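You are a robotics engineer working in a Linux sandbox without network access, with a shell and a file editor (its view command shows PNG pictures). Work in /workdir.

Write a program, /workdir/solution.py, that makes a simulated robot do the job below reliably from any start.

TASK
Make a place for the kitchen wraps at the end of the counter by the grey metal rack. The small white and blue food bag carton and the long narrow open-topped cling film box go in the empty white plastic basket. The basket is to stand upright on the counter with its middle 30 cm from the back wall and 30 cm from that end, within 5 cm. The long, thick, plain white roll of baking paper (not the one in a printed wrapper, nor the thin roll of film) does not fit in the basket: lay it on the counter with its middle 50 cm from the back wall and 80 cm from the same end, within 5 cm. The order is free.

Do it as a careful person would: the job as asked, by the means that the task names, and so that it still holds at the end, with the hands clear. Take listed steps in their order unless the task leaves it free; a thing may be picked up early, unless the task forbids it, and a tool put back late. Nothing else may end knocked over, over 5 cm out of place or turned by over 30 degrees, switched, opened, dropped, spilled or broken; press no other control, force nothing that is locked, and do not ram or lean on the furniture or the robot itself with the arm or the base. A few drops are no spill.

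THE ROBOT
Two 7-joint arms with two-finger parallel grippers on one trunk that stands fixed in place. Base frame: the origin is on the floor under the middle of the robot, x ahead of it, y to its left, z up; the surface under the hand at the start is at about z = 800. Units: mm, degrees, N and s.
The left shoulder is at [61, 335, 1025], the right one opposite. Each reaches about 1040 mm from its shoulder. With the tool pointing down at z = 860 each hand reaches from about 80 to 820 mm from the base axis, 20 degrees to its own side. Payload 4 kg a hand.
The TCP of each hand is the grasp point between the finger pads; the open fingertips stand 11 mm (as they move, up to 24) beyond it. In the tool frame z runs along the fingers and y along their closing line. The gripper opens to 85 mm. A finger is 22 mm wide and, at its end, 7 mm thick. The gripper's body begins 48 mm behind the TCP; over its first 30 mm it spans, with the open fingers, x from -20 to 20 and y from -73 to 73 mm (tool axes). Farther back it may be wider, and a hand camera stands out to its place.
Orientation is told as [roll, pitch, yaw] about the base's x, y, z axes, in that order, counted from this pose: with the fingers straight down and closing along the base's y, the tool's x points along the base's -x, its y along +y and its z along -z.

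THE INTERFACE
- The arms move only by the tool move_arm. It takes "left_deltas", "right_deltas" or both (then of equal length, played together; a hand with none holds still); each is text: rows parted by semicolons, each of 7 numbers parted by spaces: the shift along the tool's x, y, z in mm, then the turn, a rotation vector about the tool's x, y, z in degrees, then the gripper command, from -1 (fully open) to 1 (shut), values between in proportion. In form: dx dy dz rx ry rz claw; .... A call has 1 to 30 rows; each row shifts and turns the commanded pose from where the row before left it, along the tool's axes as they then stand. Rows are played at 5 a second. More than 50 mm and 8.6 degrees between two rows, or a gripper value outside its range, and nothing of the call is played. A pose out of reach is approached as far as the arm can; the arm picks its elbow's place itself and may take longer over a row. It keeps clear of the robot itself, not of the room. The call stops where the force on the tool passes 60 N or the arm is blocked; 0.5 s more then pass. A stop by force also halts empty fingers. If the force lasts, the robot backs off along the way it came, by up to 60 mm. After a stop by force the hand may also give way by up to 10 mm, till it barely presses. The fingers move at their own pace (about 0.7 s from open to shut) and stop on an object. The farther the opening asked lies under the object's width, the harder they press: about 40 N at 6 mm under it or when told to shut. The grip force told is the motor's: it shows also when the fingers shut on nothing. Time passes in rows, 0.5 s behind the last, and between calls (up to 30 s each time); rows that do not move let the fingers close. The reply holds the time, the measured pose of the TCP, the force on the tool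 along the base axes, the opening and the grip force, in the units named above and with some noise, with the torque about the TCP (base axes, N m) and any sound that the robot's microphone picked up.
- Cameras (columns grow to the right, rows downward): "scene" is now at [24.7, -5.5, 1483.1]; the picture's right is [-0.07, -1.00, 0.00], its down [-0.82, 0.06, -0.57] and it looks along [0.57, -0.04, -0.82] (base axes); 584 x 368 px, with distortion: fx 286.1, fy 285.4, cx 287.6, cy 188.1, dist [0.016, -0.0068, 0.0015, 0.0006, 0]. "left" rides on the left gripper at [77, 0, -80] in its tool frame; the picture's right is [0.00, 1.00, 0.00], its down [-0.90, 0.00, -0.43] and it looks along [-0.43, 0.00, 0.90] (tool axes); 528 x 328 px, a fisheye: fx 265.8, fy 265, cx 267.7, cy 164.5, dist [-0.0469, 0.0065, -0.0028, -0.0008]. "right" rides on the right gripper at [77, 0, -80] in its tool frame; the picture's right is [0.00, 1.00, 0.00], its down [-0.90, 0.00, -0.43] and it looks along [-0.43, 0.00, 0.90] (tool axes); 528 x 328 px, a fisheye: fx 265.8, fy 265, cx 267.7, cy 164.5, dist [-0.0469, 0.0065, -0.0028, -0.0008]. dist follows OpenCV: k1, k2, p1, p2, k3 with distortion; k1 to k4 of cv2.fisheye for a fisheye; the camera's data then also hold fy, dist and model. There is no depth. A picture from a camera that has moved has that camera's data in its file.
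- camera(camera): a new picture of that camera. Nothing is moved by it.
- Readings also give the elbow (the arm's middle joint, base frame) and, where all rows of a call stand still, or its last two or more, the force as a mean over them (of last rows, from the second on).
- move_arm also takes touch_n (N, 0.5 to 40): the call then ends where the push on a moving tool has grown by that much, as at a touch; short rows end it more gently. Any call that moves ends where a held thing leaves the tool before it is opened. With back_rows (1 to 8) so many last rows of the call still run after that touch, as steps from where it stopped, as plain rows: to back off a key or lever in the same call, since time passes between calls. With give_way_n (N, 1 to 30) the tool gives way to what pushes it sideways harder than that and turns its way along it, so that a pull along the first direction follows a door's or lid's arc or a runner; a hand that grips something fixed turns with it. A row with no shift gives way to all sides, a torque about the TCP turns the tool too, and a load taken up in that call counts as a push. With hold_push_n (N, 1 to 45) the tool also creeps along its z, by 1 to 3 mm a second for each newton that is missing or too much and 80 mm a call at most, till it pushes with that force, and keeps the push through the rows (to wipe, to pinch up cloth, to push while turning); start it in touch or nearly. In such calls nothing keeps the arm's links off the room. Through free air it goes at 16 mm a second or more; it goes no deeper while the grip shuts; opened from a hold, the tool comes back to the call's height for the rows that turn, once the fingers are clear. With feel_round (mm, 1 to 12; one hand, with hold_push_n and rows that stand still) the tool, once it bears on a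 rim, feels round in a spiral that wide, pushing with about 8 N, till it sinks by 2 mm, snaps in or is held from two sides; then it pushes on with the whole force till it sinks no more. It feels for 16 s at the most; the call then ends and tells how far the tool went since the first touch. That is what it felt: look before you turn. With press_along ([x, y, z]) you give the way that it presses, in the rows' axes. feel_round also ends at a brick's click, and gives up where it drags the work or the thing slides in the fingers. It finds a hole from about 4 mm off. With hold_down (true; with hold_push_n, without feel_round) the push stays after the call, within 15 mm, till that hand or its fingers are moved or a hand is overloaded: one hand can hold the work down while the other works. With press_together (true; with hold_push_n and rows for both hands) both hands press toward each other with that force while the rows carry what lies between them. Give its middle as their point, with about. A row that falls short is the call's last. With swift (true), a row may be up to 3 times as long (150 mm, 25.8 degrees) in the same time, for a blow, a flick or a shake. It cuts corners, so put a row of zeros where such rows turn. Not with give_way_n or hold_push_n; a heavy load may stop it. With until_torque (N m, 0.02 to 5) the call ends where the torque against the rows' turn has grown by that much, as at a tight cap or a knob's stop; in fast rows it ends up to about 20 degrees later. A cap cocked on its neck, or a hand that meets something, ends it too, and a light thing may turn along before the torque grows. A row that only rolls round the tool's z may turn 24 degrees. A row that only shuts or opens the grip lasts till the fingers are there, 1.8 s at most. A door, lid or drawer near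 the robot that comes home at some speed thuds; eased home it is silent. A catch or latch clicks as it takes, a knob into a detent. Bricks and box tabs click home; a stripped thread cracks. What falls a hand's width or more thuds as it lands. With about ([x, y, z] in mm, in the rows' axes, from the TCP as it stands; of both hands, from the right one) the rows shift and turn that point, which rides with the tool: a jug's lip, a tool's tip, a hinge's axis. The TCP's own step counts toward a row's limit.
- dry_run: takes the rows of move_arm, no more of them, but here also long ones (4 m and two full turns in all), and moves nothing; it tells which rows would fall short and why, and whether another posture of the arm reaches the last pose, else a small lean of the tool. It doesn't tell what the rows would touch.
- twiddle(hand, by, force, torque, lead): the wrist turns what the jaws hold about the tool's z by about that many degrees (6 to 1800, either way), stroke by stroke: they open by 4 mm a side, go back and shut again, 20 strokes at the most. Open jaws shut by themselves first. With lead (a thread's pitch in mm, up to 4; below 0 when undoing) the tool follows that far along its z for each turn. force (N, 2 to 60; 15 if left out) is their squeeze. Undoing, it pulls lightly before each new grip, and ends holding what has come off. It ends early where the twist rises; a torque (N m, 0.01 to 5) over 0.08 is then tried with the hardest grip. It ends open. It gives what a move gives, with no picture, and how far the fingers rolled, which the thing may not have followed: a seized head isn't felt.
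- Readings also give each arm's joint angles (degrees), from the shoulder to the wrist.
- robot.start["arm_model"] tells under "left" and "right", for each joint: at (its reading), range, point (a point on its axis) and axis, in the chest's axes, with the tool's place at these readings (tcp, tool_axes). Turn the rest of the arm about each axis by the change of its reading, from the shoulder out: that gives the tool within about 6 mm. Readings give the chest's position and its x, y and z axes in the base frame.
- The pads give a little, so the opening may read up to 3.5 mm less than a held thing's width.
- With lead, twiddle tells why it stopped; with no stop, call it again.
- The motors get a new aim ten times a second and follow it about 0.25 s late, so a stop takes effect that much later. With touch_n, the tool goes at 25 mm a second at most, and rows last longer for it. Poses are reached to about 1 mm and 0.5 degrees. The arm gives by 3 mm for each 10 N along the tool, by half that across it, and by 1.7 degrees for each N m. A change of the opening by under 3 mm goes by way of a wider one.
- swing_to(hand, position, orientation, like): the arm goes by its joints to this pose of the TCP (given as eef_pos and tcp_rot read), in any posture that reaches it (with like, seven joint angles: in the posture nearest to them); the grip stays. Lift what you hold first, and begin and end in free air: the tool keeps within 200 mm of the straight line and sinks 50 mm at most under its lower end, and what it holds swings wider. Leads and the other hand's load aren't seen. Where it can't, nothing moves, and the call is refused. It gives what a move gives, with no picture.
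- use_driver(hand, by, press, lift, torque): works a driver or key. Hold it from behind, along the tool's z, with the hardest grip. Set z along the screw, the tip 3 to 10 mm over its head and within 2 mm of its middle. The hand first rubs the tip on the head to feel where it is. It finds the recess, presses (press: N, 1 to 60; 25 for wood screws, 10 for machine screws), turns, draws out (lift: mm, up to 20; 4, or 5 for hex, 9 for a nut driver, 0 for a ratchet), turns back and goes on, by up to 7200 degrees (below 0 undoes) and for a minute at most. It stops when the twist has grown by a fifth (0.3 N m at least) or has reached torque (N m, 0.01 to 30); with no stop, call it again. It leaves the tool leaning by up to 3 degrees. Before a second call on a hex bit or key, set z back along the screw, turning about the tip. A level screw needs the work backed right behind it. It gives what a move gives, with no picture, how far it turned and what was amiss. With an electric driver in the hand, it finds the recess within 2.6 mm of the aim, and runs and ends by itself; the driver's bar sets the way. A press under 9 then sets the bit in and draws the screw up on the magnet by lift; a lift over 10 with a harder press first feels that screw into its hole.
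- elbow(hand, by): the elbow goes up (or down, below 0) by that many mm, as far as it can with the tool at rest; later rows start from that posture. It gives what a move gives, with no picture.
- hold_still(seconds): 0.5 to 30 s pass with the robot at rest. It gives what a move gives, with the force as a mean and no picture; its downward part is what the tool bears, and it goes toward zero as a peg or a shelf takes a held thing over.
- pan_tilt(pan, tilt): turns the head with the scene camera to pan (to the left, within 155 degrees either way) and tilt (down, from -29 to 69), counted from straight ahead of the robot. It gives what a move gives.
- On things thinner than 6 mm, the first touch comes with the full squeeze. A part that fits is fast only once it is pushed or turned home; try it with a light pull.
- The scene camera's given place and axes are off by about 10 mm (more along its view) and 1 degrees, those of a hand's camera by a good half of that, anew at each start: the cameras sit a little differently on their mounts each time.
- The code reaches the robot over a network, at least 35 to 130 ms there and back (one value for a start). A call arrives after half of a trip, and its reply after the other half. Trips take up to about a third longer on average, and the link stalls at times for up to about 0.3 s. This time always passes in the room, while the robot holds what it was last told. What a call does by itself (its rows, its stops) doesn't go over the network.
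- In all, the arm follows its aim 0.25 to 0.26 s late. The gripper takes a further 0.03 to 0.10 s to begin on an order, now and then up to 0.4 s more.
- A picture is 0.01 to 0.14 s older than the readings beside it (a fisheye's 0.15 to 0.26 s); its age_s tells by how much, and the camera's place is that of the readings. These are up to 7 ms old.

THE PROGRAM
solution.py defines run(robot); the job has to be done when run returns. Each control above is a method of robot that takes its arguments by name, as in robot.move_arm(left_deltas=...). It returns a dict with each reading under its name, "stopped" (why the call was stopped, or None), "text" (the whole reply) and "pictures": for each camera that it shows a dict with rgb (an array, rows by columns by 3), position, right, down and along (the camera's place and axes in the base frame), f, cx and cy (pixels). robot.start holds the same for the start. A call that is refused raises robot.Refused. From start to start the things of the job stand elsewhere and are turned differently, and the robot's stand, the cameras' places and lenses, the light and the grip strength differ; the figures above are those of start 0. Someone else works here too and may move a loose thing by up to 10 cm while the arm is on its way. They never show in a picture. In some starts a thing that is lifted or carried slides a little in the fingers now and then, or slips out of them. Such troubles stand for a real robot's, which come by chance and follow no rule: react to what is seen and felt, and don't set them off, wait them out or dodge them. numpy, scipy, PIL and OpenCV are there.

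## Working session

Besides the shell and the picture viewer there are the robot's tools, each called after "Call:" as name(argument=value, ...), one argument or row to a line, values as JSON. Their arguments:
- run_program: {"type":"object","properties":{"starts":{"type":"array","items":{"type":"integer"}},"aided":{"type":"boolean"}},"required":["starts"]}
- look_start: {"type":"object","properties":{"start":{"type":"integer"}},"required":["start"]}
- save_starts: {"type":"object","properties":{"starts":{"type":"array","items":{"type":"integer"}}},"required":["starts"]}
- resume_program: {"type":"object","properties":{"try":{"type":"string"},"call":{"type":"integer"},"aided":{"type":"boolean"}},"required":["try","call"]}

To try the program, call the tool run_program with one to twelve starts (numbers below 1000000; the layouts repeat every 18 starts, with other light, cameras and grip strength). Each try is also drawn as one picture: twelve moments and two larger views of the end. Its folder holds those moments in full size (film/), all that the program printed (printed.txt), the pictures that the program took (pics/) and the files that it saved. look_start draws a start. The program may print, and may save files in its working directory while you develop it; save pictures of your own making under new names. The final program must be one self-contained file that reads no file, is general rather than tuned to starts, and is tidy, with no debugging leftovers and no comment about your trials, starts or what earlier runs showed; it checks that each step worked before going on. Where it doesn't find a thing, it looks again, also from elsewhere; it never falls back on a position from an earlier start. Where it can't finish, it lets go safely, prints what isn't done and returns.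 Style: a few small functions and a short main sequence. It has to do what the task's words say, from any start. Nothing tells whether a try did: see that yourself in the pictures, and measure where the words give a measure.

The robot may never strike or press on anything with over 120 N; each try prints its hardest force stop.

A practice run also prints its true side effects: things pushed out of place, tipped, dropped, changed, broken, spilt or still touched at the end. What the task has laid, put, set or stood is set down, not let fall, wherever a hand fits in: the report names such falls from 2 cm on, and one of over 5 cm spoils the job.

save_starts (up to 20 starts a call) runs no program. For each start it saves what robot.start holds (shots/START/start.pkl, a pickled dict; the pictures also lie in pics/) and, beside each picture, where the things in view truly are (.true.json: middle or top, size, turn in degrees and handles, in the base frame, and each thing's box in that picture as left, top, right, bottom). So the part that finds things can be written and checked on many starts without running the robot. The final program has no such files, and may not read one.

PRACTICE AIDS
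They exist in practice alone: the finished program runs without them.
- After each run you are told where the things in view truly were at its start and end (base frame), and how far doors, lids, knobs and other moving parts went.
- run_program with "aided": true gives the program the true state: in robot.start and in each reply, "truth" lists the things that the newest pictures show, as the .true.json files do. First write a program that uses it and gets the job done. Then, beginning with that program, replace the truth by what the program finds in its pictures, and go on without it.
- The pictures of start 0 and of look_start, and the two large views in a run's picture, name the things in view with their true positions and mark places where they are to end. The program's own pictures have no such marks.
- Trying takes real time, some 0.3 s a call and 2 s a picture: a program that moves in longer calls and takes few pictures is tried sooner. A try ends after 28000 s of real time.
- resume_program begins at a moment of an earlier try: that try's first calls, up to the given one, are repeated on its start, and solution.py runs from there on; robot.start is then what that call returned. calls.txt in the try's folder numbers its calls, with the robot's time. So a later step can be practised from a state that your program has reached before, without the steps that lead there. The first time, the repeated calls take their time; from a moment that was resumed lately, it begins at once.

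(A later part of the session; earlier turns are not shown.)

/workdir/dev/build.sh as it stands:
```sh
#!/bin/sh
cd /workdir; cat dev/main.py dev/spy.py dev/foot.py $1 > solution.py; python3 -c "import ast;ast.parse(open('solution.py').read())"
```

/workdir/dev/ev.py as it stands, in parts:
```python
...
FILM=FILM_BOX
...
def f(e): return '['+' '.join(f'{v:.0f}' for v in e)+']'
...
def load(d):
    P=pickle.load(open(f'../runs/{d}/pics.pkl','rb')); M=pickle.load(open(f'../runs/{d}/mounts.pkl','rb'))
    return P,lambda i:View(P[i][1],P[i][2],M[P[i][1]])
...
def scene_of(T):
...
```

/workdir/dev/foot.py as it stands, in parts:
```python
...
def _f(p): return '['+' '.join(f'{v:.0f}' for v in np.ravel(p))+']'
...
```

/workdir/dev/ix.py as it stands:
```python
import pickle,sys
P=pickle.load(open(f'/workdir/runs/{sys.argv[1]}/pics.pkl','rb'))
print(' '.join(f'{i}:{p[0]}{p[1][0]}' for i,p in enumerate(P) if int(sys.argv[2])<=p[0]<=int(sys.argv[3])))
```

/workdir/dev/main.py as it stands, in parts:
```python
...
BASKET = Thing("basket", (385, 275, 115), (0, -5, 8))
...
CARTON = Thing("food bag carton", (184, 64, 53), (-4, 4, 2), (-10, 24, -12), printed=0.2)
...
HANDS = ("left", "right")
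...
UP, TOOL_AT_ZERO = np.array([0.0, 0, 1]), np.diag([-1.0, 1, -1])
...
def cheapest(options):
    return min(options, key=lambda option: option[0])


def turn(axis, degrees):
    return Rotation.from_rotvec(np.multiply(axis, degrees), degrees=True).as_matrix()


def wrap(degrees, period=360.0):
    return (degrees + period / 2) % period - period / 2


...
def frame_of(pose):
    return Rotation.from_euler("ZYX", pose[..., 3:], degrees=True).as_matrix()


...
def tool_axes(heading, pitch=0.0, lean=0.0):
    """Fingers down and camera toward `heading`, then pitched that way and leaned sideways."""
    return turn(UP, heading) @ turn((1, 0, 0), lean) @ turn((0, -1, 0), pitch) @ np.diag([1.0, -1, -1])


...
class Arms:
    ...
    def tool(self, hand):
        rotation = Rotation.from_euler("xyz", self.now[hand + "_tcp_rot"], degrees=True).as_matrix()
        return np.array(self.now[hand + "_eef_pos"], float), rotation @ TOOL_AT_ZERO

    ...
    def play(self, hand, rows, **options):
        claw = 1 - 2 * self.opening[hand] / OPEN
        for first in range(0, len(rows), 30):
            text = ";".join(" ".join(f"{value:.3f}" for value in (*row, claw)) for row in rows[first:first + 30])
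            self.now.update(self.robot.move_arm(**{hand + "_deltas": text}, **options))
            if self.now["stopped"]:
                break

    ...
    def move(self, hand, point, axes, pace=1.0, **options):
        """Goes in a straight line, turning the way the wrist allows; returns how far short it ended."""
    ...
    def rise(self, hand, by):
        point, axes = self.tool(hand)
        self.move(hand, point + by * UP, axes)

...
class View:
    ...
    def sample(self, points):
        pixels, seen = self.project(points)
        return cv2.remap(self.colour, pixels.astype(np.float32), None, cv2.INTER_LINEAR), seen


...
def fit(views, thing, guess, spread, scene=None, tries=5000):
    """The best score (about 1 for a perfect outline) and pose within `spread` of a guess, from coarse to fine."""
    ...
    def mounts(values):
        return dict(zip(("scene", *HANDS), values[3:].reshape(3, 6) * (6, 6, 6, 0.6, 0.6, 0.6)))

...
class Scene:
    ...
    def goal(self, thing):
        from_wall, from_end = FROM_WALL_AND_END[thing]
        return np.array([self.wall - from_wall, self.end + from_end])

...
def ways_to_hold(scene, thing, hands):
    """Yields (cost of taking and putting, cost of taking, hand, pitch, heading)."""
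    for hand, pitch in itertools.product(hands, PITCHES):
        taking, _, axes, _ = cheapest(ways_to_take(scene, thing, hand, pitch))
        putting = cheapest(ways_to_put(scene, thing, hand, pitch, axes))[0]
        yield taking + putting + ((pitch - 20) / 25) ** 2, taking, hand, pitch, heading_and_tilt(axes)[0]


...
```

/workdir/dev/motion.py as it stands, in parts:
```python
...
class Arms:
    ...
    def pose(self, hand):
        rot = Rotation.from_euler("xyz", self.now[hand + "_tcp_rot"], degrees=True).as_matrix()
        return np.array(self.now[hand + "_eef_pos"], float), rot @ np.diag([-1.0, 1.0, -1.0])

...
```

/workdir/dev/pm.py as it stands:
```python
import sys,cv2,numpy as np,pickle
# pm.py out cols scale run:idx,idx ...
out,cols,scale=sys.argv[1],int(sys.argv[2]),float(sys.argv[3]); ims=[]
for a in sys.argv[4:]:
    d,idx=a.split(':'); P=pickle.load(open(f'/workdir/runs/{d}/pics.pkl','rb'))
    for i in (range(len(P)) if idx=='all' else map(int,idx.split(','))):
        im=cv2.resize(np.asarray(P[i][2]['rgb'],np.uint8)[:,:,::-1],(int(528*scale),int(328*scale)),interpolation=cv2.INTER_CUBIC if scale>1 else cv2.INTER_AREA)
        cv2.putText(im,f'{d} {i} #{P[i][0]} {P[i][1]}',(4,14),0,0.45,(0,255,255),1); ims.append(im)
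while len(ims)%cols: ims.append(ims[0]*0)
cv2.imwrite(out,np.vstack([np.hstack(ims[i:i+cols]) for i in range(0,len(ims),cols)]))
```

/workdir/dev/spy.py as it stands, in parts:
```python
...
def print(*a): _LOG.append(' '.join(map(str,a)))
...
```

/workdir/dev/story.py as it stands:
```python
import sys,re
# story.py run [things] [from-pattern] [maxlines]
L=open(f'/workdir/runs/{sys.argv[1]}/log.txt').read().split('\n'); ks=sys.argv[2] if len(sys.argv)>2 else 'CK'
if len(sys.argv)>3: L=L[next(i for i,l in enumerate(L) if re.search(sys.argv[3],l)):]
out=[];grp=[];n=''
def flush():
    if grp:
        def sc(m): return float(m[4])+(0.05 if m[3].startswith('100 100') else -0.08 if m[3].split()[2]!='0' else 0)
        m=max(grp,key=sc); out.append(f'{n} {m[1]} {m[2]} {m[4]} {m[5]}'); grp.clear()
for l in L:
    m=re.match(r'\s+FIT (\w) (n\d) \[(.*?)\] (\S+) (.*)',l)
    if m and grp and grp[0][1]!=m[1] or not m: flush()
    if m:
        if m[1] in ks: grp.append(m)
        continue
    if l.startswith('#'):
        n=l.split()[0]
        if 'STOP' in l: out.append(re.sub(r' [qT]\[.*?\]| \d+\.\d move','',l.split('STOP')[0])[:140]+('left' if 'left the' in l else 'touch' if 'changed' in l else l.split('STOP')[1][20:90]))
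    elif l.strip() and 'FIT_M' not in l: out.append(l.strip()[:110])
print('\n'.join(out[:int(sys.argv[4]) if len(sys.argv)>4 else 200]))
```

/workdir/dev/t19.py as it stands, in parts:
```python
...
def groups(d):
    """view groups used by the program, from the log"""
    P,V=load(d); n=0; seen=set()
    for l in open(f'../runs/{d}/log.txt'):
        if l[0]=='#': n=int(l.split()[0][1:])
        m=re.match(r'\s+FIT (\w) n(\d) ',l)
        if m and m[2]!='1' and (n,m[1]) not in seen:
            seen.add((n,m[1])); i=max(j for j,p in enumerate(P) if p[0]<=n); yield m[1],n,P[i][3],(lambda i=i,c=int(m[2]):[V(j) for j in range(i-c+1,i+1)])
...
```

```bash
cd /workdir/dev; cat foot.py; python3 story.py 024_start10 C DROP 60
```

```text
_run=run
def _f(p): return '['+' '.join(f'{v:.0f}' for v in np.ravel(p))+']'
def _wrap(owner,name,show):
    get=(lambda:owner[name]) if isinstance(owner,dict) else (lambda:getattr(owner,name)); old=get()
    def new(*a,**k):
        r=old(*a,**k); print('  ',name.upper(),show(a,r)); return r
    owner.__setitem__(name,new) if isinstance(owner,dict) else setattr(owner,name,new)
_K={BASKET:'B',ROLL:'R',FILM_BOX:'C',CARTON:'K'}
def run(robot):
    import time,traceback; t0=time.process_time()
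    spy=Spy(robot)
    for t in robot.start.get('truth',[]):
        if t['name']=='counter end': spy.T['W']=(t['top'][0]+320,t['top'][1]-250)
    def showfit(a,r):
        s=f'{_K[a[1]]} n{len(a[0])} {_f(a[3])} {r[0]:.2f} {_f(r[1])}'; v=spy.T.get(_K[a[1]])
        if a[1].size[1]==53: s+=' edge'
        if v: s+=' err'+_f(np.r_[(r[1][:3]-v[:3])@turn(UP,v[3]),wrap(r[1][3]-v[3],180)])
        return s
    def showmounts(a,r): pickle.dump(r[0],open('mounts.pkl','wb')); return f'{r[1]:.2f} '+str({k:v.round(1).tolist() for k,v in r[0].items()})
    g=globals(); _wrap(g,'fit',showfit); _wrap(g,'fit_mounts',showmounts); _wrap(g,'reach_round',lambda a,r:(a[3:],r)); _wrap(g,'stroke',lambda a,r:spy.T.get(_K[a[2]]))
    _wrap(g,'top_side',lambda a,r:f'{_K[a[1]]} {None if r is None else _f(r*10)} true tilt {spy.T.get(_K[a[1]],[0]*5)[4]}')
    _wrap(Scene,'find_corner',lambda a,r:f"{a[0].wall} {a[0].end} {spy.T.get('W')}")
    def _below(self,hand,thing):
        votes,shown=vote([self.snap(hand)],thing,self.poses[thing][None],self,6,30)
        print('   BELOW',_K[thing],f'{votes.sum()/max(shown.sum(),1):.2f}',shown.sum())
        return votes.sum()>=0.45*shown.sum()
    Scene.is_below=_below
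    try: (globals().get('test') or _run)(spy)
    except Exception: _LOG.append('Crash '+traceback.format_exc()[-400:])
    spy.save()
    builtins.print(*[l for l in _LOG if l[0] not in '# '],f"t={spy.state['time_s']:.0f} cpu={time.process_time()-t0:.0f}")
DROP clin (497, 124, 826, 179, 180, 48)
Looking again: the cling film box slipped out.
#75 C n5 0.80 [494 124 826 -2 -2 -11] err[3 -0 0 -1]
#85 C n3 0.91 [496 122 824 -1 0 0] err[1 2 -2 -0]
TOP_SIDE C None true tilt 180
#88 l p[497 124 898] r[0 -0 179] F[-1.4 1.1 0.3] o4.4 g0.0 touch
#89 l p[497 123 898] r[0 -0 179] F[-0.5 0.2 -0.2] o4.4 g0.0 touch
Looking again: the fingertips did not land on the cling film box.
#108 C n5 0.82 [496 122 824 0 0 0] err[1 2 -2 1]
#115 C n2 0.92 [496 124 824 -0 0 0] err[1 0 -2 1]
TOP_SIDE C None true tilt 180
#119 l p[497 125 878] r[0 -0 179] F[0.2 0.9 0.4] o4.2 g0.1 touch
STROKE (497, 124, 826, 179, 180, 48)
#140 C n5 0.81 [495 120 824 -2 0 0] err[2 4 -2 -1]
#147 C n2 0.93 [496 124 824 -1 0 0] err[1 -0 -2 0]
TOP_SIDE C None true tilt 180
#151 l p[496 125 876] r[0 -0 179] F[-0.5 0.2 0.2] o3.6 g0.0 touch
STROKE (496, 124, 826, 179, 180, 48)
#172 C n5 0.81 [495 121 824 -2 0 0] err[1 3 -2 -1]
#179 C n2 0.91 [496 124 824 -0 0 0] err[0 1 -2 1]
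TOP_SIDE C None true tilt 180
#183 l p[495 124 879] r[-0 -0 180] F[-1.6 0.6 0.5] o3.8 g0.0 touch
STROKE (496, 124, 826, 179, 180, 48)
#204 C n5 0.81 [495 122 824 0 0 0] err[1 2 -2 1]
#211 C n2 0.93 [496 124 824 -1 0 0] err[0 -0 -2 0]
TOP_SIDE C None true tilt 180
#215 l p[495 124 879] r[-0 0 179] F[-0.3 0.8 -1.1] o4.7 g0.1 B(467, -56, 857, 172, 0, 115) touch
STROKE (496, 124, 826, 179, 180, 48)
#236 C n5 0.83 [495 120 824 -2 0 0] err[1 4 -2 -1]
#243 C n2 0.92 [495 124 824 -1 0 0] err[1 -0 -2 0]
TOP_SIDE C None true tilt 180
#247 l p[494 125 876] r[0 0 180] F[-0.2 -0.1 0.5] o4.3 g0.1 touch
STROKE (495, 123, 826, 179, 180, 48)
#268 C n5 0.82 [494 121 824 -2 0 0] err[1 2 -2 -1]
#275 C n2 0.93 [495 124 824 -1 0 0] err[0 -1 -2 0]
TOP_SIDE C None true tilt 180
#279 l p[495 124 877] r[0 -0 179] F[-0.6 0.2 -0.9] o3.4 g0.0 touch
STROKE (495, 123, 826, 179, 180, 48)
#300 C n5 0.82 [494 122 824 0 0 0] err[1 1 -2 1]
#307 C n2 0.91 [495 124 824 -1 0 0] err[0 -1 -2 0]
TOP_SIDE C None true tilt 180
#311 l p[494 124 878] r[0 -0 179] F[0.5 0.2 0.5] o4.8 g0.1 touch
STROKE (495, 123, 826, 179, 180, 48)
#332 C n5 0.82 [494 119 824 -2 0 0] err[1 4 -2 -1]
#339 C n2 0.92 [494 124 824 -1 0 0] err[1 -1 -2 0]
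TOP_SIDE C None true tilt 180
#343 l p[495 123 878] r[0 -0 179] F[-0.4 0.0 0.5] o3.1 g0.2 touch
STROKE (495, 123, 826, 179, 180, 48)
#364 C n5 0.80 [494 121 824 -2 0 0] err[1 2 -2 -1]
#371 C n2 0.90 [494 123 824 -0 0 0] err[1 0 -2 1]
TOP_SIDE C None true tilt 180
#375 l p[494 124 878] r[-0 0 180] F[0.9 0.8 0.3] o3.9 g0.2 touch
STROKE (494, 123, 826, 179, 180, 48)
#396 C n5 0.94 [493 124 833 -1 0 -3] err[1 -1 7 0]
#403 C n2 0.91 [493 123 824 -1 0 0] err[1 -0 -2 0]
TOP_SIDE C None true tilt 180
#407 l p[492 124 877] r[-0 -0 180] F[0.0 0.3 -0.2] o3.7 g0.0 touch
STROKE (494, 123, 826, 179, 180, 48)
#428 C n5 0.94 [493 121 830 -2 1 -12] err[1 2 4 -1]
TOP_SIDE K None true tilt 0
```

```bash
cd /workdir/dev; cat ev.py; cat t19.py; ls /workdir/runs | tail -20; nproc; free -g
```

```text
from main import *
FILM=FILM_BOX
import glob,pickle,time
np.set_printoptions(precision=1,suppress=True,linewidth=200)
TH=dict(B=BASKET,R=ROLL,C=FILM,K=CARTON)
def tpose(T,k): v=T[k]; return np.array([v[0],v[1],v[2]+(0.5 if k in 'BKR' else 0),v[3],0.,0.])
def err(p,tp): return np.r_[(p[:3]-tp[:3])@frame_of(tp),wrap(p[3]-tp[3],180),p[4:]]
def f(e): return '['+' '.join(f'{v:.0f}' for v in e)+']'
def known(T): return {TH[k]:tpose(T,k) for k in 'BRCK' if k in T}
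def load(d):
    P=pickle.load(open(f'../runs/{d}/pics.pkl','rb')); M=pickle.load(open(f'../runs/{d}/mounts.pkl','rb'))
    return P,lambda i:View(P[i][1],P[i][2],M[P[i][1]])
class A: robot=None
def scene_of(T):
    sc=Scene(A); sc.wall,sc.end=T['W']; sc.poses=known(T); sc.widths={t:t.size[1] for t in ORDER}; sc.found_at={t:p[:2] for t,p in sc.poses.items()}; return sc
from ev import *
import main,sys,re,os
def groups(d):
    """view groups used by the program, from the log"""
    P,V=load(d); n=0; seen=set()
    for l in open(f'../runs/{d}/log.txt'):
        if l[0]=='#': n=int(l.split()[0][1:])
        m=re.match(r'\s+FIT (\w) n(\d) ',l)
        if m and m[2]!='1' and (n,m[1]) not in seen:
            seen.add((n,m[1])); i=max(j for j,p in enumerate(P) if p[0]<=n); yield m[1],n,P[i][3],(lambda i=i,c=int(m[2]):[V(j) for j in range(i-c+1,i+1)])
def trial(k,T,views,block=False,last=True):
    sc=scene_of(T); th=TH[k]; tp=tpose(T,k); log=[]
    if last: sc.poses[th]=tp+(50,-50,0,30,0,0)
    else: del sc.poses[th]
    if block:
        occ=sc.occupied; sc.occupied=lambda p,but:occ(p,but)+(np.linalg.norm(p[:,:2]-tp[:2],axis=1)<block)
    old=main.cheapest
    def ch(o): r=old(o); log.append(r); return r
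    main.cheapest=ch; sc.search(views,th); main.cheapest=old
    return -log[-1][0],err(log[-1][1],tp),log[-1][2]
if __name__=='__main__':
  for a in sys.argv[2:]:
    d,*rng=a.split(':'); lo,hi=map(int,rng) if rng else (0,9999)
    for k,n,T,views in groups(d):
        if k not in sys.argv[1] or not lo<=n<=hi: continue
        vs=views(); t=time.time(); s,e,w=trial(k,T,vs); t=time.time()-t; s2,e2,_=trial(k,T,vs,90,len(vs)<5)
        print(d,n,k,f'n{len(vs)}',T[k][2:],f'{s:.2f}',f(e),w,f'| false {s2:.2f}',f(e2[:4]),f'{t:.0f}s',flush=True)
014_start1
014_start3
014_start34
014_start4
014_start5
014_start8
015_start1
016_start10
016_start12
016_start7
016_start9
017_start12
018_start12
019_start12
020_start12
021_start7
022_start7
023_start1
024_start10
024_start7
2
               total        used        free      shared  buff/cache   available
Mem:               3           0           3           0           0           3
Swap:              0           0           0
```

```bash
cd /workdir/dev; grep -E "^#(11[5-9]|12[0-4]) " ../runs/024_start10/log.txt | cut -c1-260; python3 ix.py 024_start10 60 120; python3 story.py 024_start10 C "^#428" 30
```

```text
#115 270.3 came left 
#116 273.6 move l p[461 80 975] r[-11 25 176] q[57 19 12 104 28 49 -61] F[-0.1 0.3 0.2] T[0.00 0.03 0.02] o85.1 g0.0 
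#117 275.1 move l p[496 124 975] r[-0 0 179] q[28 27 5 85 -2 69 -23] F[-0.7 0.0 0.7] T[0.00 0.01 0.01] o4.2 g0.1 
#118 279.0 move l p[496 125 892] r[0 -0 179] q[28 32 4 93 -3 55 -22] F[0.1 -1.1 1.4] T[0.02 0.01 0.00] o4.2 g0.1 
#119 281.4 move l p[497 125 878] r[0 -0 179] q[28 33 4 94 -3 53 -22] F[0.2 0.9 0.4] T[-0.05 0.02 -0.07] o4.2 g0.1 STOP stopped in row 9 (left hand): the force on the tool changed by as much as was asked; the commanded pose now li
#120 285.9 move l p[433 187 862] r[0 0 180] q[24 26 4 111 -3 43 -18] F[-0.1 -0.5 -0.3] T[-0.01 -0.01 0.00] o4.2 g0.0 
#121 286.9 move l p[432 187 882] r[0 0 180] q[24 24 4 110 -2 46 -18] F[0.1 0.2 -0.4] T[0.01 -0.01 -0.01] o4.2 g0.1 
#122 288.3 move l p[432 187 882] r[0 0 180] q[24 24 4 110 -2 46 -18] F[-0.8 -0.2 0.2] T[-0.04 -0.02 -0.05] o54.7 g0.1 
#123 289.6 move l p[431 186 1015] r[0 0 180] q[24 14 4 96 -1 70 -19] F[-0.9 -0.3 0.2] T[-0.02 0.00 0.01] o54.7 g0.1 
#124 294.0 swin l p[260 600 1150] r[0 0 -180] q[-45 3 9 84 -1 93 54] F[0.2 -0.9 -0.3] T[-0.01 0.00 0.00] o54.7 g0.2 
19:62s 20:65l 21:68l 22:72r 23:75r 24:79l 25:82l 26:85l 27:94s 28:98l 29:101l 30:105r 31:108r 32:112l 33:115l
#428 C n5 0.94 [493 121 830 -2 1 -12] err[1 2 4 -1]
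TOP_SIDE K None true tilt 0
BELOW K 1.17 78
REACH_ROUND (('left', 20), np.True_)
DROP food (624, 20, 941, 135, 0, 53)
Looking again: the food bag carton slipped out.
#468 C n5 0.90 [492 121 831 -1 -0 -25] err[1 2 5 0]
TOP_SIDE K None true tilt 0
BELOW K 0.99 79
REACH_ROUND (('left', 10), np.True_)
#501 l p[469 -21 839] r[0 10 173] F[0.6 0.0 0.4] o63.4 g6.1 K(469, -21, 831, 173, 0, 53) touch
TOP_SIDE K None true tilt 0
TOP_SIDE B None true tilt 0
TOP_SIDE B None true tilt 0
TOP_SIDE R None true tilt 0
BELOW R 1.00 70
REACH_ROUND (('right', 40), np.True_)
#553 r p[501 153 888] r[-0 40 -98] F[0.3 -0.3 -2.6] o50.4 g34.4 R(501, 153, 876, -97, 0, 53) touch
#556 r p[634 222 838] r[0 40 -177] F[0.2 -0.2 -1.9] o50.4 g33.8 R(634, 222, 826, -177, 0, 51) touch
Looking again: the baking paper roll was not set down in its place.
#575 C n5 0.94 [493 124 835 -1 1 -1] err[1 -1 9 -0]
TOP_SIDE R None true tilt 0
BELOW R 1.01 70
REACH_ROUND (('right', 40), np.True_)
#590 r p[501 153 888] r[-0 40 -98] F[-0.3 -0.7 -2.6] o51.1 g34.1 R(501, 152, 876, -97, 0, 51) touch
#593 r p[634 224 838] r[-0 40 -178] F[-0.1 0.5 -1.6] o51.1 g33.9 R(633, 224, 826, -177, 0, 51) touch
Looking again: the baking paper roll was not set down in its place.
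#612 C n5 0.90 [494 124 833 -1 2 -3] err[0 -1 7 -0]
TOP_SIDE R None true tilt 0
BELOW R 1.01 70
```

```bash
cd /workdir/dev; python3 pm.py /tmp/a.png 2 1.5 024_start10:19,24,25,26; python3 story.py 024_start10 C "^#612" 100 | tail -8
```

```text
TOP_SIDE R None true tilt 0
BELOW R 0.97 38
REACH_ROUND (('left', 20), np.True_)
#963 l p[501 154 883] r[0 20 -118] F[0.2 -0.7 -3.4] o51.0 g34.3 R(501, 155, 876, -118, 0, 52) touch
#966 l p[638 234 833] r[0 20 -178] F[-0.5 0.0 -3.0] o51.0 g34.0 R(639, 234, 826, -178, 0, 51) touch
Looking again: the baking paper roll was not set down in its place.
#985 C n5 0.92 [494 124 835 -1 2 -3] err[0 -1 9 0]
Not in place: cling film box, baking paper roll.
```

View /tmp/a.png

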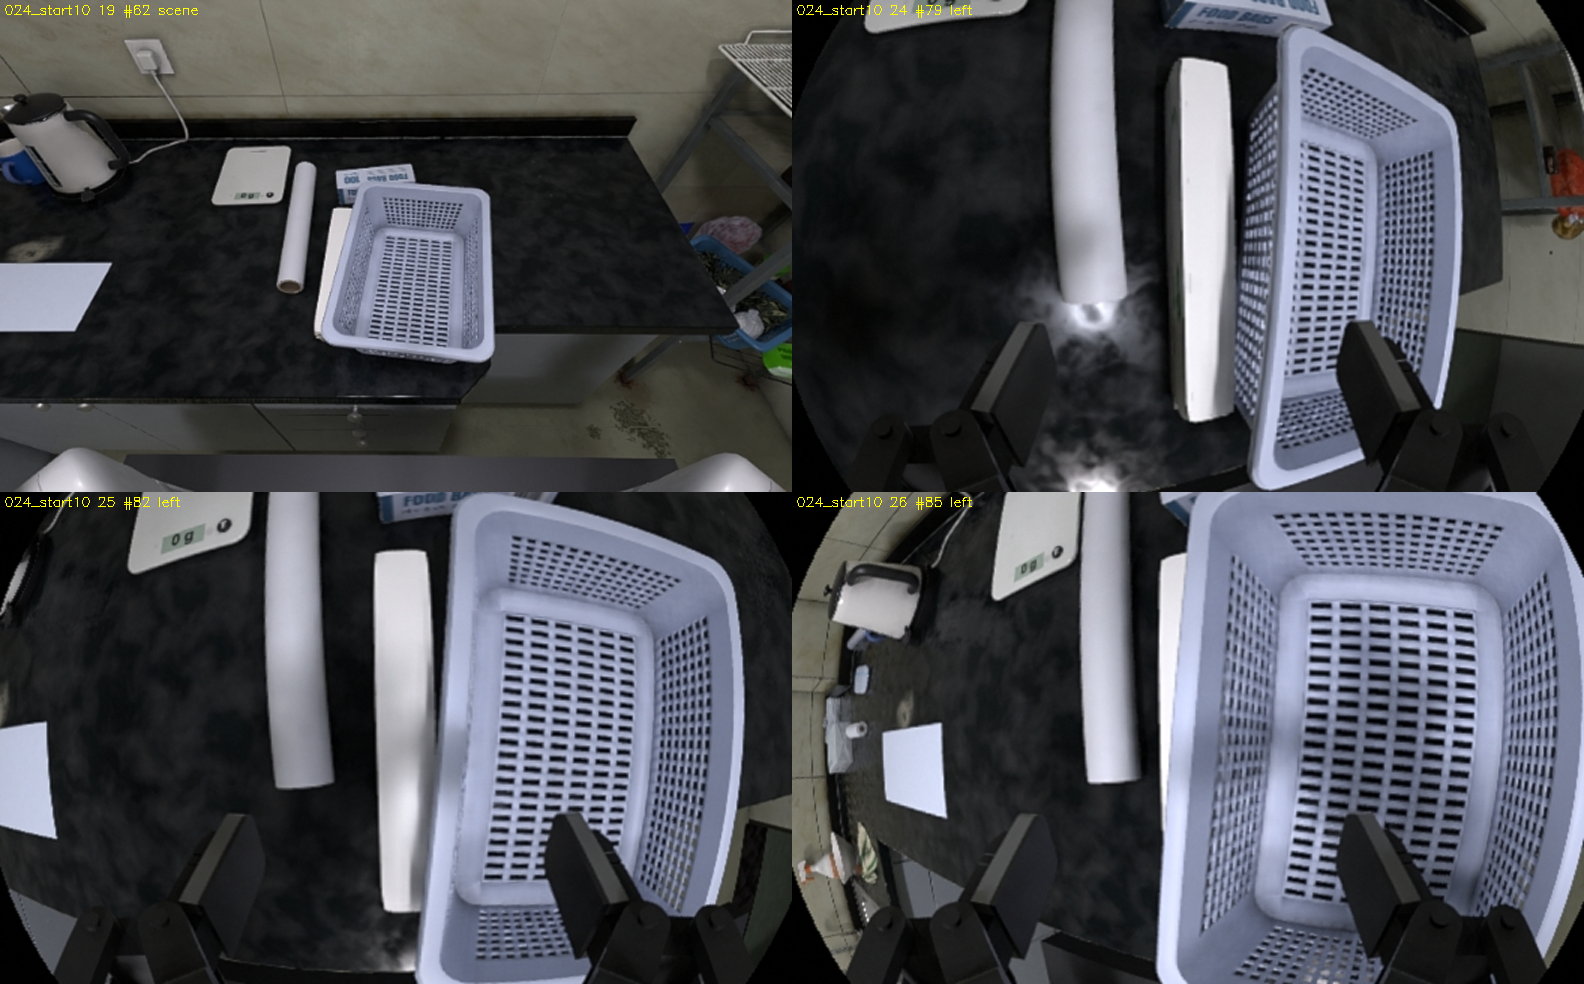

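```bash
cd /workdir; sed -n 117,122p runs/024_start10/calls.txt | cut -c1-200; grep -E "^#(5[0-9]) " runs/024_start10/log.txt | cut -c1-200
cat > dev/x1.py <<'E'

def test(robot):
    arms=Arms(robot); hand='left'; arms.opening[hand]=4
    p,axes=arms.tool(hand)
    for push in (4,8,14):
        c=robot.T.get('C',(497,124)); point=np.array([c[0],c[1],872.])
        arms.move(hand,point+20*UP,axes)
        arms.move(hand,point-20*UP,axes,pace=0.05,touch_n=2)
        arms.play(hand,[np.zeros(6)]*6,hold_push_n=push); print('A',arms.now['text'][:300].replace('\n','|'))
        for i in range(2):
            arms.move(hand,arms.tool(hand)[0]+(0,10,0),axes,pace=0.05,hold_push_n=push)
        arms.rise(hand,30); robot.camera(camera='left'); print('B',push,robot.T['C'])
E
dev/build.sh dev/x1.py
```

```text
117 275.1 s move_arm
118 279.0 s move_arm
119 281.4 s move_arm
120 285.9 s move_arm
121 286.9 s move_arm
122 288.3 s move_arm
#50 127.5 hold 
#51 127.5 came left 
#52 132.5 move l p[506 334 830] r[-0 -0 -167] q[3 34 6 104 -5 42 -8] F[0.0 0.6 0.5] T[0.06 0.00 -0.01] o68.5 g0.0 
#53 134.2 move l p[507 334 831] r[-0 0 -167] q[3 34 6 104 -5 42 -8] F[0.3 -0.7 2.3] T[-0.03 0.07 -0.07] o47.6 g34.0 C(508, 334, 824, -167, 0, 48) 
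#54 135.6 move l p[506 335 970] r[0 0 -167] q[4 22 7 93 -3 65 -10] F[-0.3 0.0 -2.4] T[0.03 0.02 -0.02] o47.6 g34.6 C(507, 335, 963, -167, 0, 49) 
#55 137.9 move l p[485 124 972] r[0 0 179] q[25 26 -1 87 0 67 -25] F[0.3 0.3 -0.4] T[-0.04 0.00 0.03] o85.3 g0.0 C(497, 124, 826, 179, 180, 48) B(469, -34, 857, 173, 0, 115) 
#56 139.4 hold 
#57 139.4 came scene 
#58 141.0 move l p[484 123 972] r[0 0 179] q[25 26 -1 87 0 67 -25] F[-0.3 0.1 -0.1] T[-0.01 -0.03 -0.02] o85.3 g0.0 
#59 142.0 move l p[484 124 1016] r[0 0 179] q[25 24 -1 82 0 74 -25] F[0.3 0.4 -0.3] T[0.02 0.01 0.01] o85.3 g0.0 
```

Call:
resume_program(
  try="024_start10",
  call=118,
  aided=true,
)

```text
start 10: the program ran to its end; ended at 308 s after 21 calls; force stops 0; side effects: foil box tipped; foil box was dropped, not set down; picture: runs/025_start10/film.png
truly, at the start (base frame, mm): food bag carton middle [757.0, 52.0, 826.0], turned 98.0 degrees; white basket top [469.0, -28.0, 804.0], turned 171.0 degrees; cling film box middle [507.0, 336.0, 824.0], turned -167.0 degrees; white basket middle [469.0, -28.0, 857.0], turned 171.0 degrees; counter end top [680.0, -400.0, 800.0], turned -90.0 degrees; unwrapped baking paper roll middle [633.0, 223.0, 825.0], turned -177.0 degrees; black counter top [610.0, 490.0, 800.0], turned -90.0 degrees
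truly, at the end (base frame, mm): food bag carton middle [757.0, 52.0, 826.0], turned 98.0 degrees; white basket top [467.0, -57.0, 804.0], turned 172.0 degrees; cling film box middle [497.0, 124.0, 826.0], turned 179.0 degrees; white basket middle [467.0, -57.0, 857.0], turned 172.0 degrees; counter end top [680.0, -400.0, 800.0], turned -90.0 degrees; unwrapped baking paper roll middle [633.0, 223.0, 825.0], turned -177.0 degrees; black counter top [610.0, 490.0, 800.0], turned -90.0 degrees; top drawer middle [562.0, 95.0, 675.0], slid to 0.0 (shut 0.0, open 595.0); carton flap middle [744.0, 144.0, 824.0], turned to 0.0 degrees (shut 0.0, open 170.0); second drawer middle [562.0, 95.0, 539.0], slid to 0.0 (shut 0.0, open 595.0); kitchen scale middle [810.0, 369.0, 809.0], turned -87.0 degrees
truly, parts that move: carton flap turns from 0 (shut) to 170 (open) degrees: 0 at the start, 0 to 0 on the way, 0 at the end; kitchen scale tare button slides from 0 (shut) to 2 (open) mm: -0 at the start, -0 to -0 on the way, -0 at the end; second drawer slides from 0 (shut) to 595 (open) mm: 0 at the start, 0 to 0 on the way, 0 at the end; kettle switch turns from 0 (shut) to 14 (open) degrees: 0 at the start, 0 to 0 on the way, 0 at the end; top drawer slides from 0 (shut) to 595 (open) mm: 0 at the start, 0 to 0 on the way, 0 at the end
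A time_s: 284.0|left_eef_pos: [497.8, 124.1, 877.1]|left_tcp_rot: [0.5, -0.1, 179.4]|left_contact_force: [0.4, 1.6, 3.3]|left_mean force: [0.13, 1.09, 2.66]|left_ft_torque: [-0.18, 0.03, -0.02]|left_opening: 4.6|left_grasp_force: 0.1|left_joint angles: [27.3, 33.4, 4.0, 93.7, -3.4, 52.9, -21.3]|left_e B 4 (497, 124, 826, 179, 180, 48) A time_s: 294.1|left_eef_pos: [498.6, 124.7, 874.4]|left_tcp_rot: [0.8, -0.1, 179.3]|left_contact_force: [-1.0, 2.6, 6.5]|left_mean force: [-0.24, 2.16, 5.46]|left_ft_torque: [-0.35, 0.04, -0.03]|left_opening: 3.9|left_grasp_force: 0.1|left_joint angles: [26.8, 33.6, 3.6, 93.9, -3.5, 52.3, -20.9]|left B 8 (497, 124, 826, 179, 180, 48) A time_s: 303.8|left_eef_pos: [498.1, 124.8, 874.1]|left_tcp_rot: [0.2, 0.2, 179.6]|left_contact_force: [-2.6, 2.9, 13.5]|left_mean force: [-1.98, 2.01, 12.31]|left_ft_torque: [0.03, 0.07, 0.0]|left_opening: 1.0|left_grasp_force: 2.8|left_joint angles: [27.4, 33.6, 3.9, 94.0, -2.9, 52.3, -21.9]|left_e B 14 (497, 124, 826, 179, 180, 48) t=308 cpu=0
```

```bash
cd /workdir; sed -E 's/ q\[[^]]*\]//' runs/025_start10/log.txt | grep '^#' | cut -c1-170
```

```text
#1 280.0 move l p[497 123 892] r[0 -0 179] F[0.6 0.0 0.5] T[0.01 0.03 -0.01] o4.6 g0.0 
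#2 282.2 move l p[497 123 879] r[0 -0 179] F[0.4 0.4 0.1] T[-0.01 -0.02 -0.02] o4.6 g0.0 STOP stopped in row 8 (left hand): the force on the tool changed by as much as wa
#3 284.0 move l p[498 124 877] r[0 -0 179] F[0.4 1.6 3.3] T[-0.18 0.03 -0.02] o4.6 g0.1 
#4 286.2 move l p[498 134 874] r[0 -0 180] F[-0.5 -1.0 5.3] T[-0.06 -0.01 0.01] o0.1 g1.3 
#5 288.0 move l p[498 143 875] r[0 0 179] F[1.3 -1.6 3.9] T[-0.06 0.00 0.03] o3.9 g0.4 C(497, 128, 828, 179, 172, 54) 
#6 288.9 move l p[498 144 902] r[0 -0 179] F[1.0 -0.6 0.2] T[0.04 0.00 0.03] o3.9 g0.1 C(497, 124, 826, 179, 180, 48) 
#7 288.9 came left 
#8 290.0 move l p[497 124 892] r[0 -0 179] F[-0.8 -0.4 -1.0] T[0.00 -0.02 0.01] o3.9 g0.0 
#9 292.3 move l p[497 124 878] r[0 -0 179] F[0.1 0.6 0.1] T[-0.01 0.03 -0.01] o3.9 g0.0 STOP stopped in row 9 (left hand): the force on the tool changed by as much as was
#10 294.1 move l p[499 125 874] r[1 -0 179] F[-1.0 2.6 6.5] T[-0.35 0.04 -0.03] o3.9 g0.1 B(467, -56, 857, 172, 0, 115) 
#11 295.8 move l p[498 131 875] r[-0 0 180] F[-0.8 -2.8 9.3] T[-0.10 0.09 0.05] o4.5 g0.6 C(497, 125, 827, 179, 178, 50) 
#12 297.6 move l p[499 142 876] r[0 0 179] F[0.8 -1.5 9.7] T[-0.08 -0.01 0.00] o3.9 g0.2 C(497, 131, 829, 179, 165, 59) 
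#13 298.5 move l p[498 144 902] r[-0 -1 179] F[0.1 0.0 -0.4] T[-0.01 -0.01 0.00] o3.9 g0.1 C(497, 124, 826, 179, 180, 48) 
#14 298.5 came left 
#15 299.6 move l p[497 124 892] r[0 -0 180] F[-1.1 0.5 0.1] T[0.00 -0.02 -0.01] o3.9 g0.2 
#16 302.0 move l p[497 125 875] r[0 -0 180] F[-0.1 -0.4 -0.6] T[-0.01 -0.02 -0.03] o3.9 g0.0 B(467, -57, 857, 172, 0, 115) STOP stopped in row 10 (left hand): the force o
#17 303.8 move l p[498 125 874] r[0 0 180] F[-2.6 2.9 13.5] T[0.03 0.07 0.00] o1.0 g2.8 
#18 305.5 move l p[498 129 874] r[1 0 179] F[-2.0 -5.0 14.1] T[-0.17 0.06 -0.02] o2.9 g3.8 C(497, 125, 826, 179, 179, 49) 
#19 306.8 move l p[499 133 875] r[1 0 179] F[0.6 -0.6 -0.3] T[0.00 0.01 -0.01] o4.1 g0.1 C(497, 124, 826, 179, 180, 48) STOP stopped in row 4 (left hand): the held thing 
#20 307.9 move l p[498 133 906] r[1 0 179] F[0.0 -0.6 0.2] T[0.03 0.02 -0.03] o4.1 g0.1 
#21 307.9 came left 
```

```bash
cd /workdir/dev; cat > t30.py <<'E'
from ev import *
import main,sys,re,os
from t19 import groups
ims=[]
for d in sorted(os.listdir('../runs')):
    if not os.path.exists(f'../runs/{d}/mounts.pkl') or d<'013': continue
    c=0
    try:
      for k,n,T,views in groups(d):
        if k!='C' or 'W' not in T: continue
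        vs=views()
        if len(vs) not in (2,3) or vs[-1].camera=='scene' or c>=2: continue
        c+=1
        sc=scene_of(T); s,pose=fit(vs,FILM,tpose(T,'C'),(8,8,0,3,0,0),sc,200)
        shares = np.stack(np.meshgrid(np.linspace(-0.48, 0.48, 80), np.linspace(-0.4, 0.4, 24), 0.5), -1)[:, :, 0]
        row=[];o=[]
        for v in vs[:2]:
            col,seen=v.sample(pose[:3]+shares*FILM.size@frame_of(pose).T)
            row.append(cv2.resize(((np.exp(col[...,2::-1])-12)*seen[...,None]).clip(0,255).astype(np.uint8),None,fx=3,fy=2))
            g=col[...,1]; full=seen.all(0)
            o.append(f'{full.mean():.2f}/{np.median(np.ptp(g[:,full],axis=0)) if full.any() else -1:.2f}')
        im=np.hstack(row); cv2.putText(im,f'{d} {T["C"][4]}',(2,10),0,0.35,(0,0,255),1); ims.append(np.pad(im,((2,2),(4,4),(0,0))))
        print(d,n,T['C'][4],*o,end=' | ')
    except Exception as e: print(d,e)
while len(ims)%3: ims.append(ims[0]*0)
cv2.imwrite('/tmp/a.png',np.vstack([np.hstack(ims[i:i+3]) for i in range(0,len(ims),3)]))
E
python3 t30.py; grep -E "STROKE|fingertips" ../runs/0[12]*/log.txt | grep -v 024_start10 | cut -c1-120
```

```text
013_start0 47 0 1.00/0.88 1.00/1.03 | 013_start0 69 1 1.00/0.48 1.00/0.75 | 014_start1 47 0 1.00/0.93 1.00/0.99 | 014_start1 80 0 1.00/0.94 1.00/0.99 | 014_start3 47 0 1.00/0.66 1.00/0.84 | 014_start3 69 0 1.00/0.97 1.00/0.70 | 014_start34 47 0 1.00/0.89 1.00/0.91 | 014_start34 69 0 1.00/0.89 1.00/0.82 | 014_start4 47 0 1.00/0.73 1.00/0.80 | 014_start4 69 0 1.00/0.88 1.00/0.60 | 014_start5 47 0 1.00/1.25 1.00/0.64 | 014_start5 69 0 1.00/0.97 1.00/0.86 | 014_start8 47 0 1.00/0.74 1.00/0.83 | 014_start8 69 0 1.00/0.95 1.00/0.48 | 015_start1 47 0 1.00/0.88 1.00/1.02 | 015_start1 80 0 1.00/0.88 1.00/0.93 | 016_start10 47 0 1.00/1.01 1.00/0.82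 | 016_start12 47 0 1.00/0.94 1.00/0.95 | 016_start7 47 0 1.00/0.71 1.00/1.03 | 016_start7 77 0 1.00/0.96 1.00/1.16 | 016_start9 76 0 1.00/0.35 1.00/0.74 | 017_start12 47 0 1.00/0.78 1.00/0.83 | 017_start12 83 90 1.00/0.23 1.00/0.36 | 018_start12 41 0 1.00/0.83 1.00/0.86 | 018_start12 66 0 1.00/1.33 1.00/0.98 | 019_start12 41 0 1.00/0.80 1.00/0.84 | 019_start12 66 0 1.00/1.08 1.00/0.78 | 020_start12 47 0 1.00/1.32 1.00/0.77 | 020_start12 82 0 1.00/1.49 1.00/0.95 | 021_start7 47 0 1.00/1.12 1.00/0.93 | 021_start7 85 0 1.00/1.27 1.00/1.17 | 022_start7 47 0 1.00/0.89 1.00/1.24 | 022_start7 85 31 1.00/1.19 1.00/1.24 | 023_start1 47 0 1.00/1.02 1.00/0.91 | 023_start1 77 0 1.00/0.99 1.00/1.20 | 024_start10 47 0 1.00/1.26 1.00/0.70 | 024_start10 85 180 1.00/0.78 1.00/0.55 | 024_start7 47 0 1.00/1.12 1.00/0.94 | 024_start7 85 0 1.00/1.28 1.00/1.19 | ../runs/023_start1/log.txt:   STROKE (773, 75, 826, 81, 0, 53)
```

View /tmp/a.png

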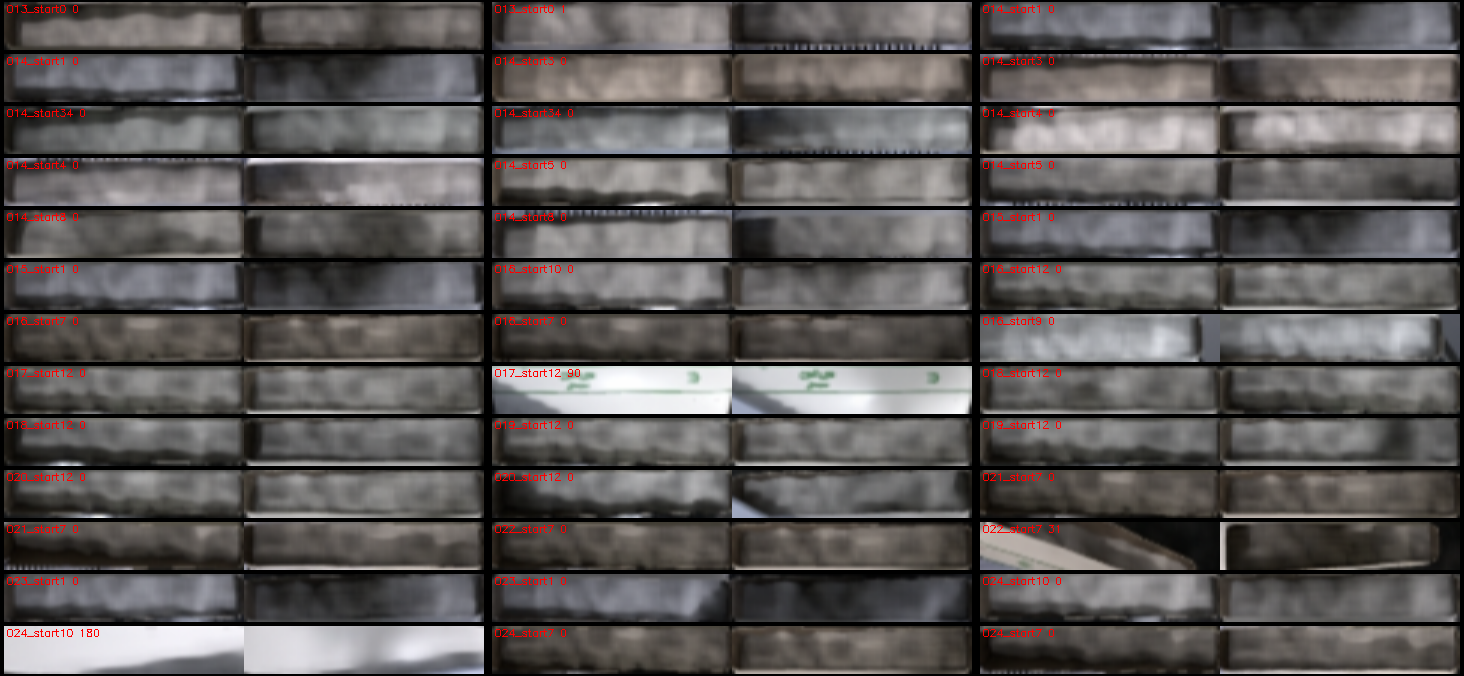

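```bash
cd /workdir/dev; python3 - <<'E'
s=open('t30.py').read()
s=s.replace("o.append(f'{full.mean():.2f}/{np.median(np.ptp(g[:,full],axis=0)) if full.any() else -1:.2f}')","p=g.max(0); o.append(f'{np.ptp(p[:10]):.2f},{np.ptp(p[-10:]):.2f}')").replace("print(d,n,","print(d[:3],")
open('t30.py','w').write(s)
E
python3 t30.py
```

```text
013 0 0.55,0.49 0.84,0.78 | 013 1 0.35,0.42 0.32,0.48 | 014 0 0.52,0.70 0.53,0.63 | 014 0 0.57,0.66 0.42,0.69 | 014 0 0.35,0.67 0.31,0.76 | 014 0 0.30,0.53 0.50,0.70 | 014 0 0.48,0.80 0.58,0.73 | 014 0 0.46,0.51 0.63,0.46 | 014 0 0.42,0.71 0.32,0.55 | 014 0 0.46,0.55 0.85,0.60 | 014 0 0.38,0.76 0.43,0.85 | 014 0 0.55,0.50 0.71,0.81 | 014 0 0.87,0.58 0.48,0.59 | 014 0 0.50,0.28 0.61,0.52 | 015 0 0.44,0.73 0.44,0.64 | 015 0 0.42,0.49 0.59,0.71 | 016 0 0.43,0.80 0.39,0.79 | 016 0 0.40,0.62 0.65,0.72 | 016 0 0.33,0.66 0.62,0.64 | 016 0 0.40,0.52 0.65,0.72 | 016 0 0.22,0.54 0.29,0.72 | 017 0 0.45,0.64 0.78,0.87 | 017 90 0.07,0.06 0.13,0.19 | 018 0 0.60,0.73 0.42,0.57 | 018 0 0.48,0.76 1.03,0.93 | 019 0 0.38,0.59 0.70,0.93 | 019 0 0.41,0.61 0.65,0.68 | 020 0 0.50,0.56 0.77,0.82 | 020 0 0.53,0.69 0.15,0.93 | 021 0 0.42,0.61 0.74,0.55 | 021 0 0.43,0.56 0.34,1.22 | 022 0 0.21,0.54 0.61,0.61 | 022 31 0.06,1.16 0.59,0.82 | 023 0 0.46,0.73 0.30,0.76 | 023 0 0.37,0.76 0.18,0.61 | 024 0 0.57,0.73 0.41,0.71 | 024 180 0.02,0.01 0.04,0.04 | 024 0 0.40,0.70 0.60,0.71 | 024 0 0.15,0.38 0.10,1.02 | 
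```

```bash
cd /workdir/dev; cat t11.py | head -30; ls ../shots | tr '\n' ' '
```

```text
from ev import *
L=pickle.load(open('layouts.pkl','rb'))
for s,T in L.items():
    sc=scene_of(T); line=f'{s}'; t=time.time()
    for th in ORDER:
        if th is BASKET:
            shift=np.r_[sc.goal(BASKET)-sc.poses[BASKET][:2],0]
            for k in (BASKET,FILM,CARTON): sc.poses[k][:3]+=shift
            continue
        for _ in range(3):
            c,tk,h,pitch,_=cheapest(ways_to_hold(sc,th,HANDS))
            line+=f' | {h[0]} p{pitch} {tk:.1f} {c:.1f}'
            if c<np.inf and tk<8: break
            c,d=cheapest(ways_to_free(sc,th)); w=cheapest(ways_to_stroke(sc,th,HANDS,d)); sc.poses[th][:3]+=d; line+=f' stroke{f(d)} {c:.1f} {w[0]:.1f} {w[1]}'
        a=cheapest(ways_to_take(sc,th,h,pitch))[2]
        sc.poses[th]=cheapest(ways_to_put(sc,th,h,pitch,a))[3]
    if 'stroke' in line or s<3: print(line,f'{time.time()-t:.1f}s')
0 1 10 11 12 13 14 15 16 17 2 3 4 5 6 7 8 9 
```

```bash
cd /workdir/dev; cat > t31.py <<'E'
from ev import *
L=pickle.load(open('layouts.pkl','rb'))
for s,T in L.items():
    sc=scene_of(T); line=f'{s} B{T["B"][:2]} G{f(sc.goal(BASKET))}'
    sc.poses[BASKET][:2]=sc.goal(BASKET)
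    for th,k in ((FILM,'C'),(CARTON,'K')):
        c,tk,h,pitch,_=cheapest(ways_to_hold(sc,th,HANDS))
        line+=f' | {T[k][:2]} {h[0]} p{pitch} {tk:.1f} {c:.1f}'
    print(line)
E
python3 t31.py
```

```text
0 B(448.0, -108.0) G[700 -400] | (441.0, 444.0) l p-10 -1.2 inf | (759.0, -47.0) r p30 -0.3 4.5
1 B(417.0, 136.0) G[750 -350] | (530.0, 468.0) l p-10 -1.2 inf | (843.0, 126.0) l p-10 inf inf
2 B(372.0, -6.0) G[650 -400] | (371.0, 356.0) l p-10 -0.8 inf | (715.0, -115.0) r p10 -1.1 2.0
3 B(383.0, -89.0) G[650 -450] | (405.0, 383.0) l p-10 -1.1 inf | (725.0, -208.0) r p0 -0.8 2.1
4 B(359.0, 50.0) G[700 -350] | (381.0, 515.0) l p-10 -1.2 inf | (655.0, -42.0) r p10 -1.1 2.0
5 B(453.0, -43.0) G[750 -400] | (485.0, 335.0) l p-10 -1.2 inf | (739.0, -175.0) r p0 0.1 3.7
6 B(449.0, -22.0) G[650 -400] | (295.0, 442.0) l p-10 -0.3 inf | (761.0, 96.0) l p-10 inf inf
7 B(400.0, -72.0) G[650 -400] | (503.0, 376.0) l p-10 -1.2 inf | (727.0, -163.0) r p20 -0.7 2.3
8 B(419.0, 49.0) G[700 -350] | (355.0, 429.0) l p-10 -0.7 inf | (787.0, -107.0) r p30 -0.3 4.4
9 B(352.0, -62.0) G[650 -400] | (298.0, 360.0) l p-10 0.2 inf | (634.0, -38.0) r p10 -1.1 1.8
10 B(469.0, -28.0) G[700 -350] | (507.0, 336.0) l p-10 -1.2 inf | (757.0, 52.0) l p-10 inf inf
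11 B(458.0, -49.0) G[700 -450] | (370.0, 336.0) r p30 1.5 6.7 | (864.0, -119.0) r p30 -0.4 3.9
12 B(436.0, -92.0) G[650 -450] | (352.0, 375.0) l p-10 -0.5 inf | (771.0, -66.0) r p20 -0.8 1.7
13 B(444.0, 30.0) G[700 -350] | (373.0, 521.0) l p-10 -1.1 inf | (799.0, 80.0) r p30 -0.2 3.5
14 B(500.0, -34.0) G[750 -350] | (556.0, 412.0) r p50 2.5 11.0 | (807.0, -18.0) r p20 -0.5 3.5
15 B(459.0, -79.0) G[700 -450] | (416.0, 454.0) l p-10 -1.2 inf | (808.0, -153.0) r p30 -0.4 3.5
16 B(420.0, 35.0) G[750 -400] | (478.0, 426.0) l p-10 -1.2 inf | (857.0, -146.0) r p30 11.3 15.9
17 B(440.0, 52.0) G[700 -350] | (387.0, 440.0) l p-10 -1.0 inf | (807.0, -31.0) r p30 -0.7 3.5
```

```bash
cd /workdir; cat > dev/x1.py <<'E'

def test(robot):
    arms=Arms(robot); hand='left'; arms.opening[hand]=4
    for push,spin,side,d in ((4,0,0,(0,1)),(4,0,-14,(0,1)),(4,90,14,(0,-1)),(8,0,14,(0,-1)),(4,0,0,(1,0)),(8,90,0,(-1,0)),(8,90,-14,(0,1))):
        robot.camera(camera='scene'); c=robot.T['C']; F=turn(UP,wrap(c[3],180)); axes=tool_axes(wrap(c[3],180)+spin)
        point=np.array([c[0],c[1],872.])+F[:,1]*side
        arms.move(hand,point+60*UP,axes); arms.move(hand,point+20*UP,axes)
        arms.move(hand,point-20*UP,axes,pace=0.05,touch_n=2); z=arms.tool(hand)[0][2]
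        arms.move(hand,arms.tool(hand)[0]+F@(*d,0)*45,axes,pace=0.1,hold_push_n=push); e=robot.T['C']; z2=arms.tool(hand)[0][2]; Fo=arms.now['left_contact_force']
        arms.rise(hand,40); robot.camera(camera='scene'); print('|',push,spin,side,d,'z',z,z2,Fo,'tilt',e[4],'moved',_f((np.array(robot.T['C'][:3])-c[:3])@F),robot.T['C'][3:5])
E
dev/build.sh dev/x1.py
```

```text
(no output)
```

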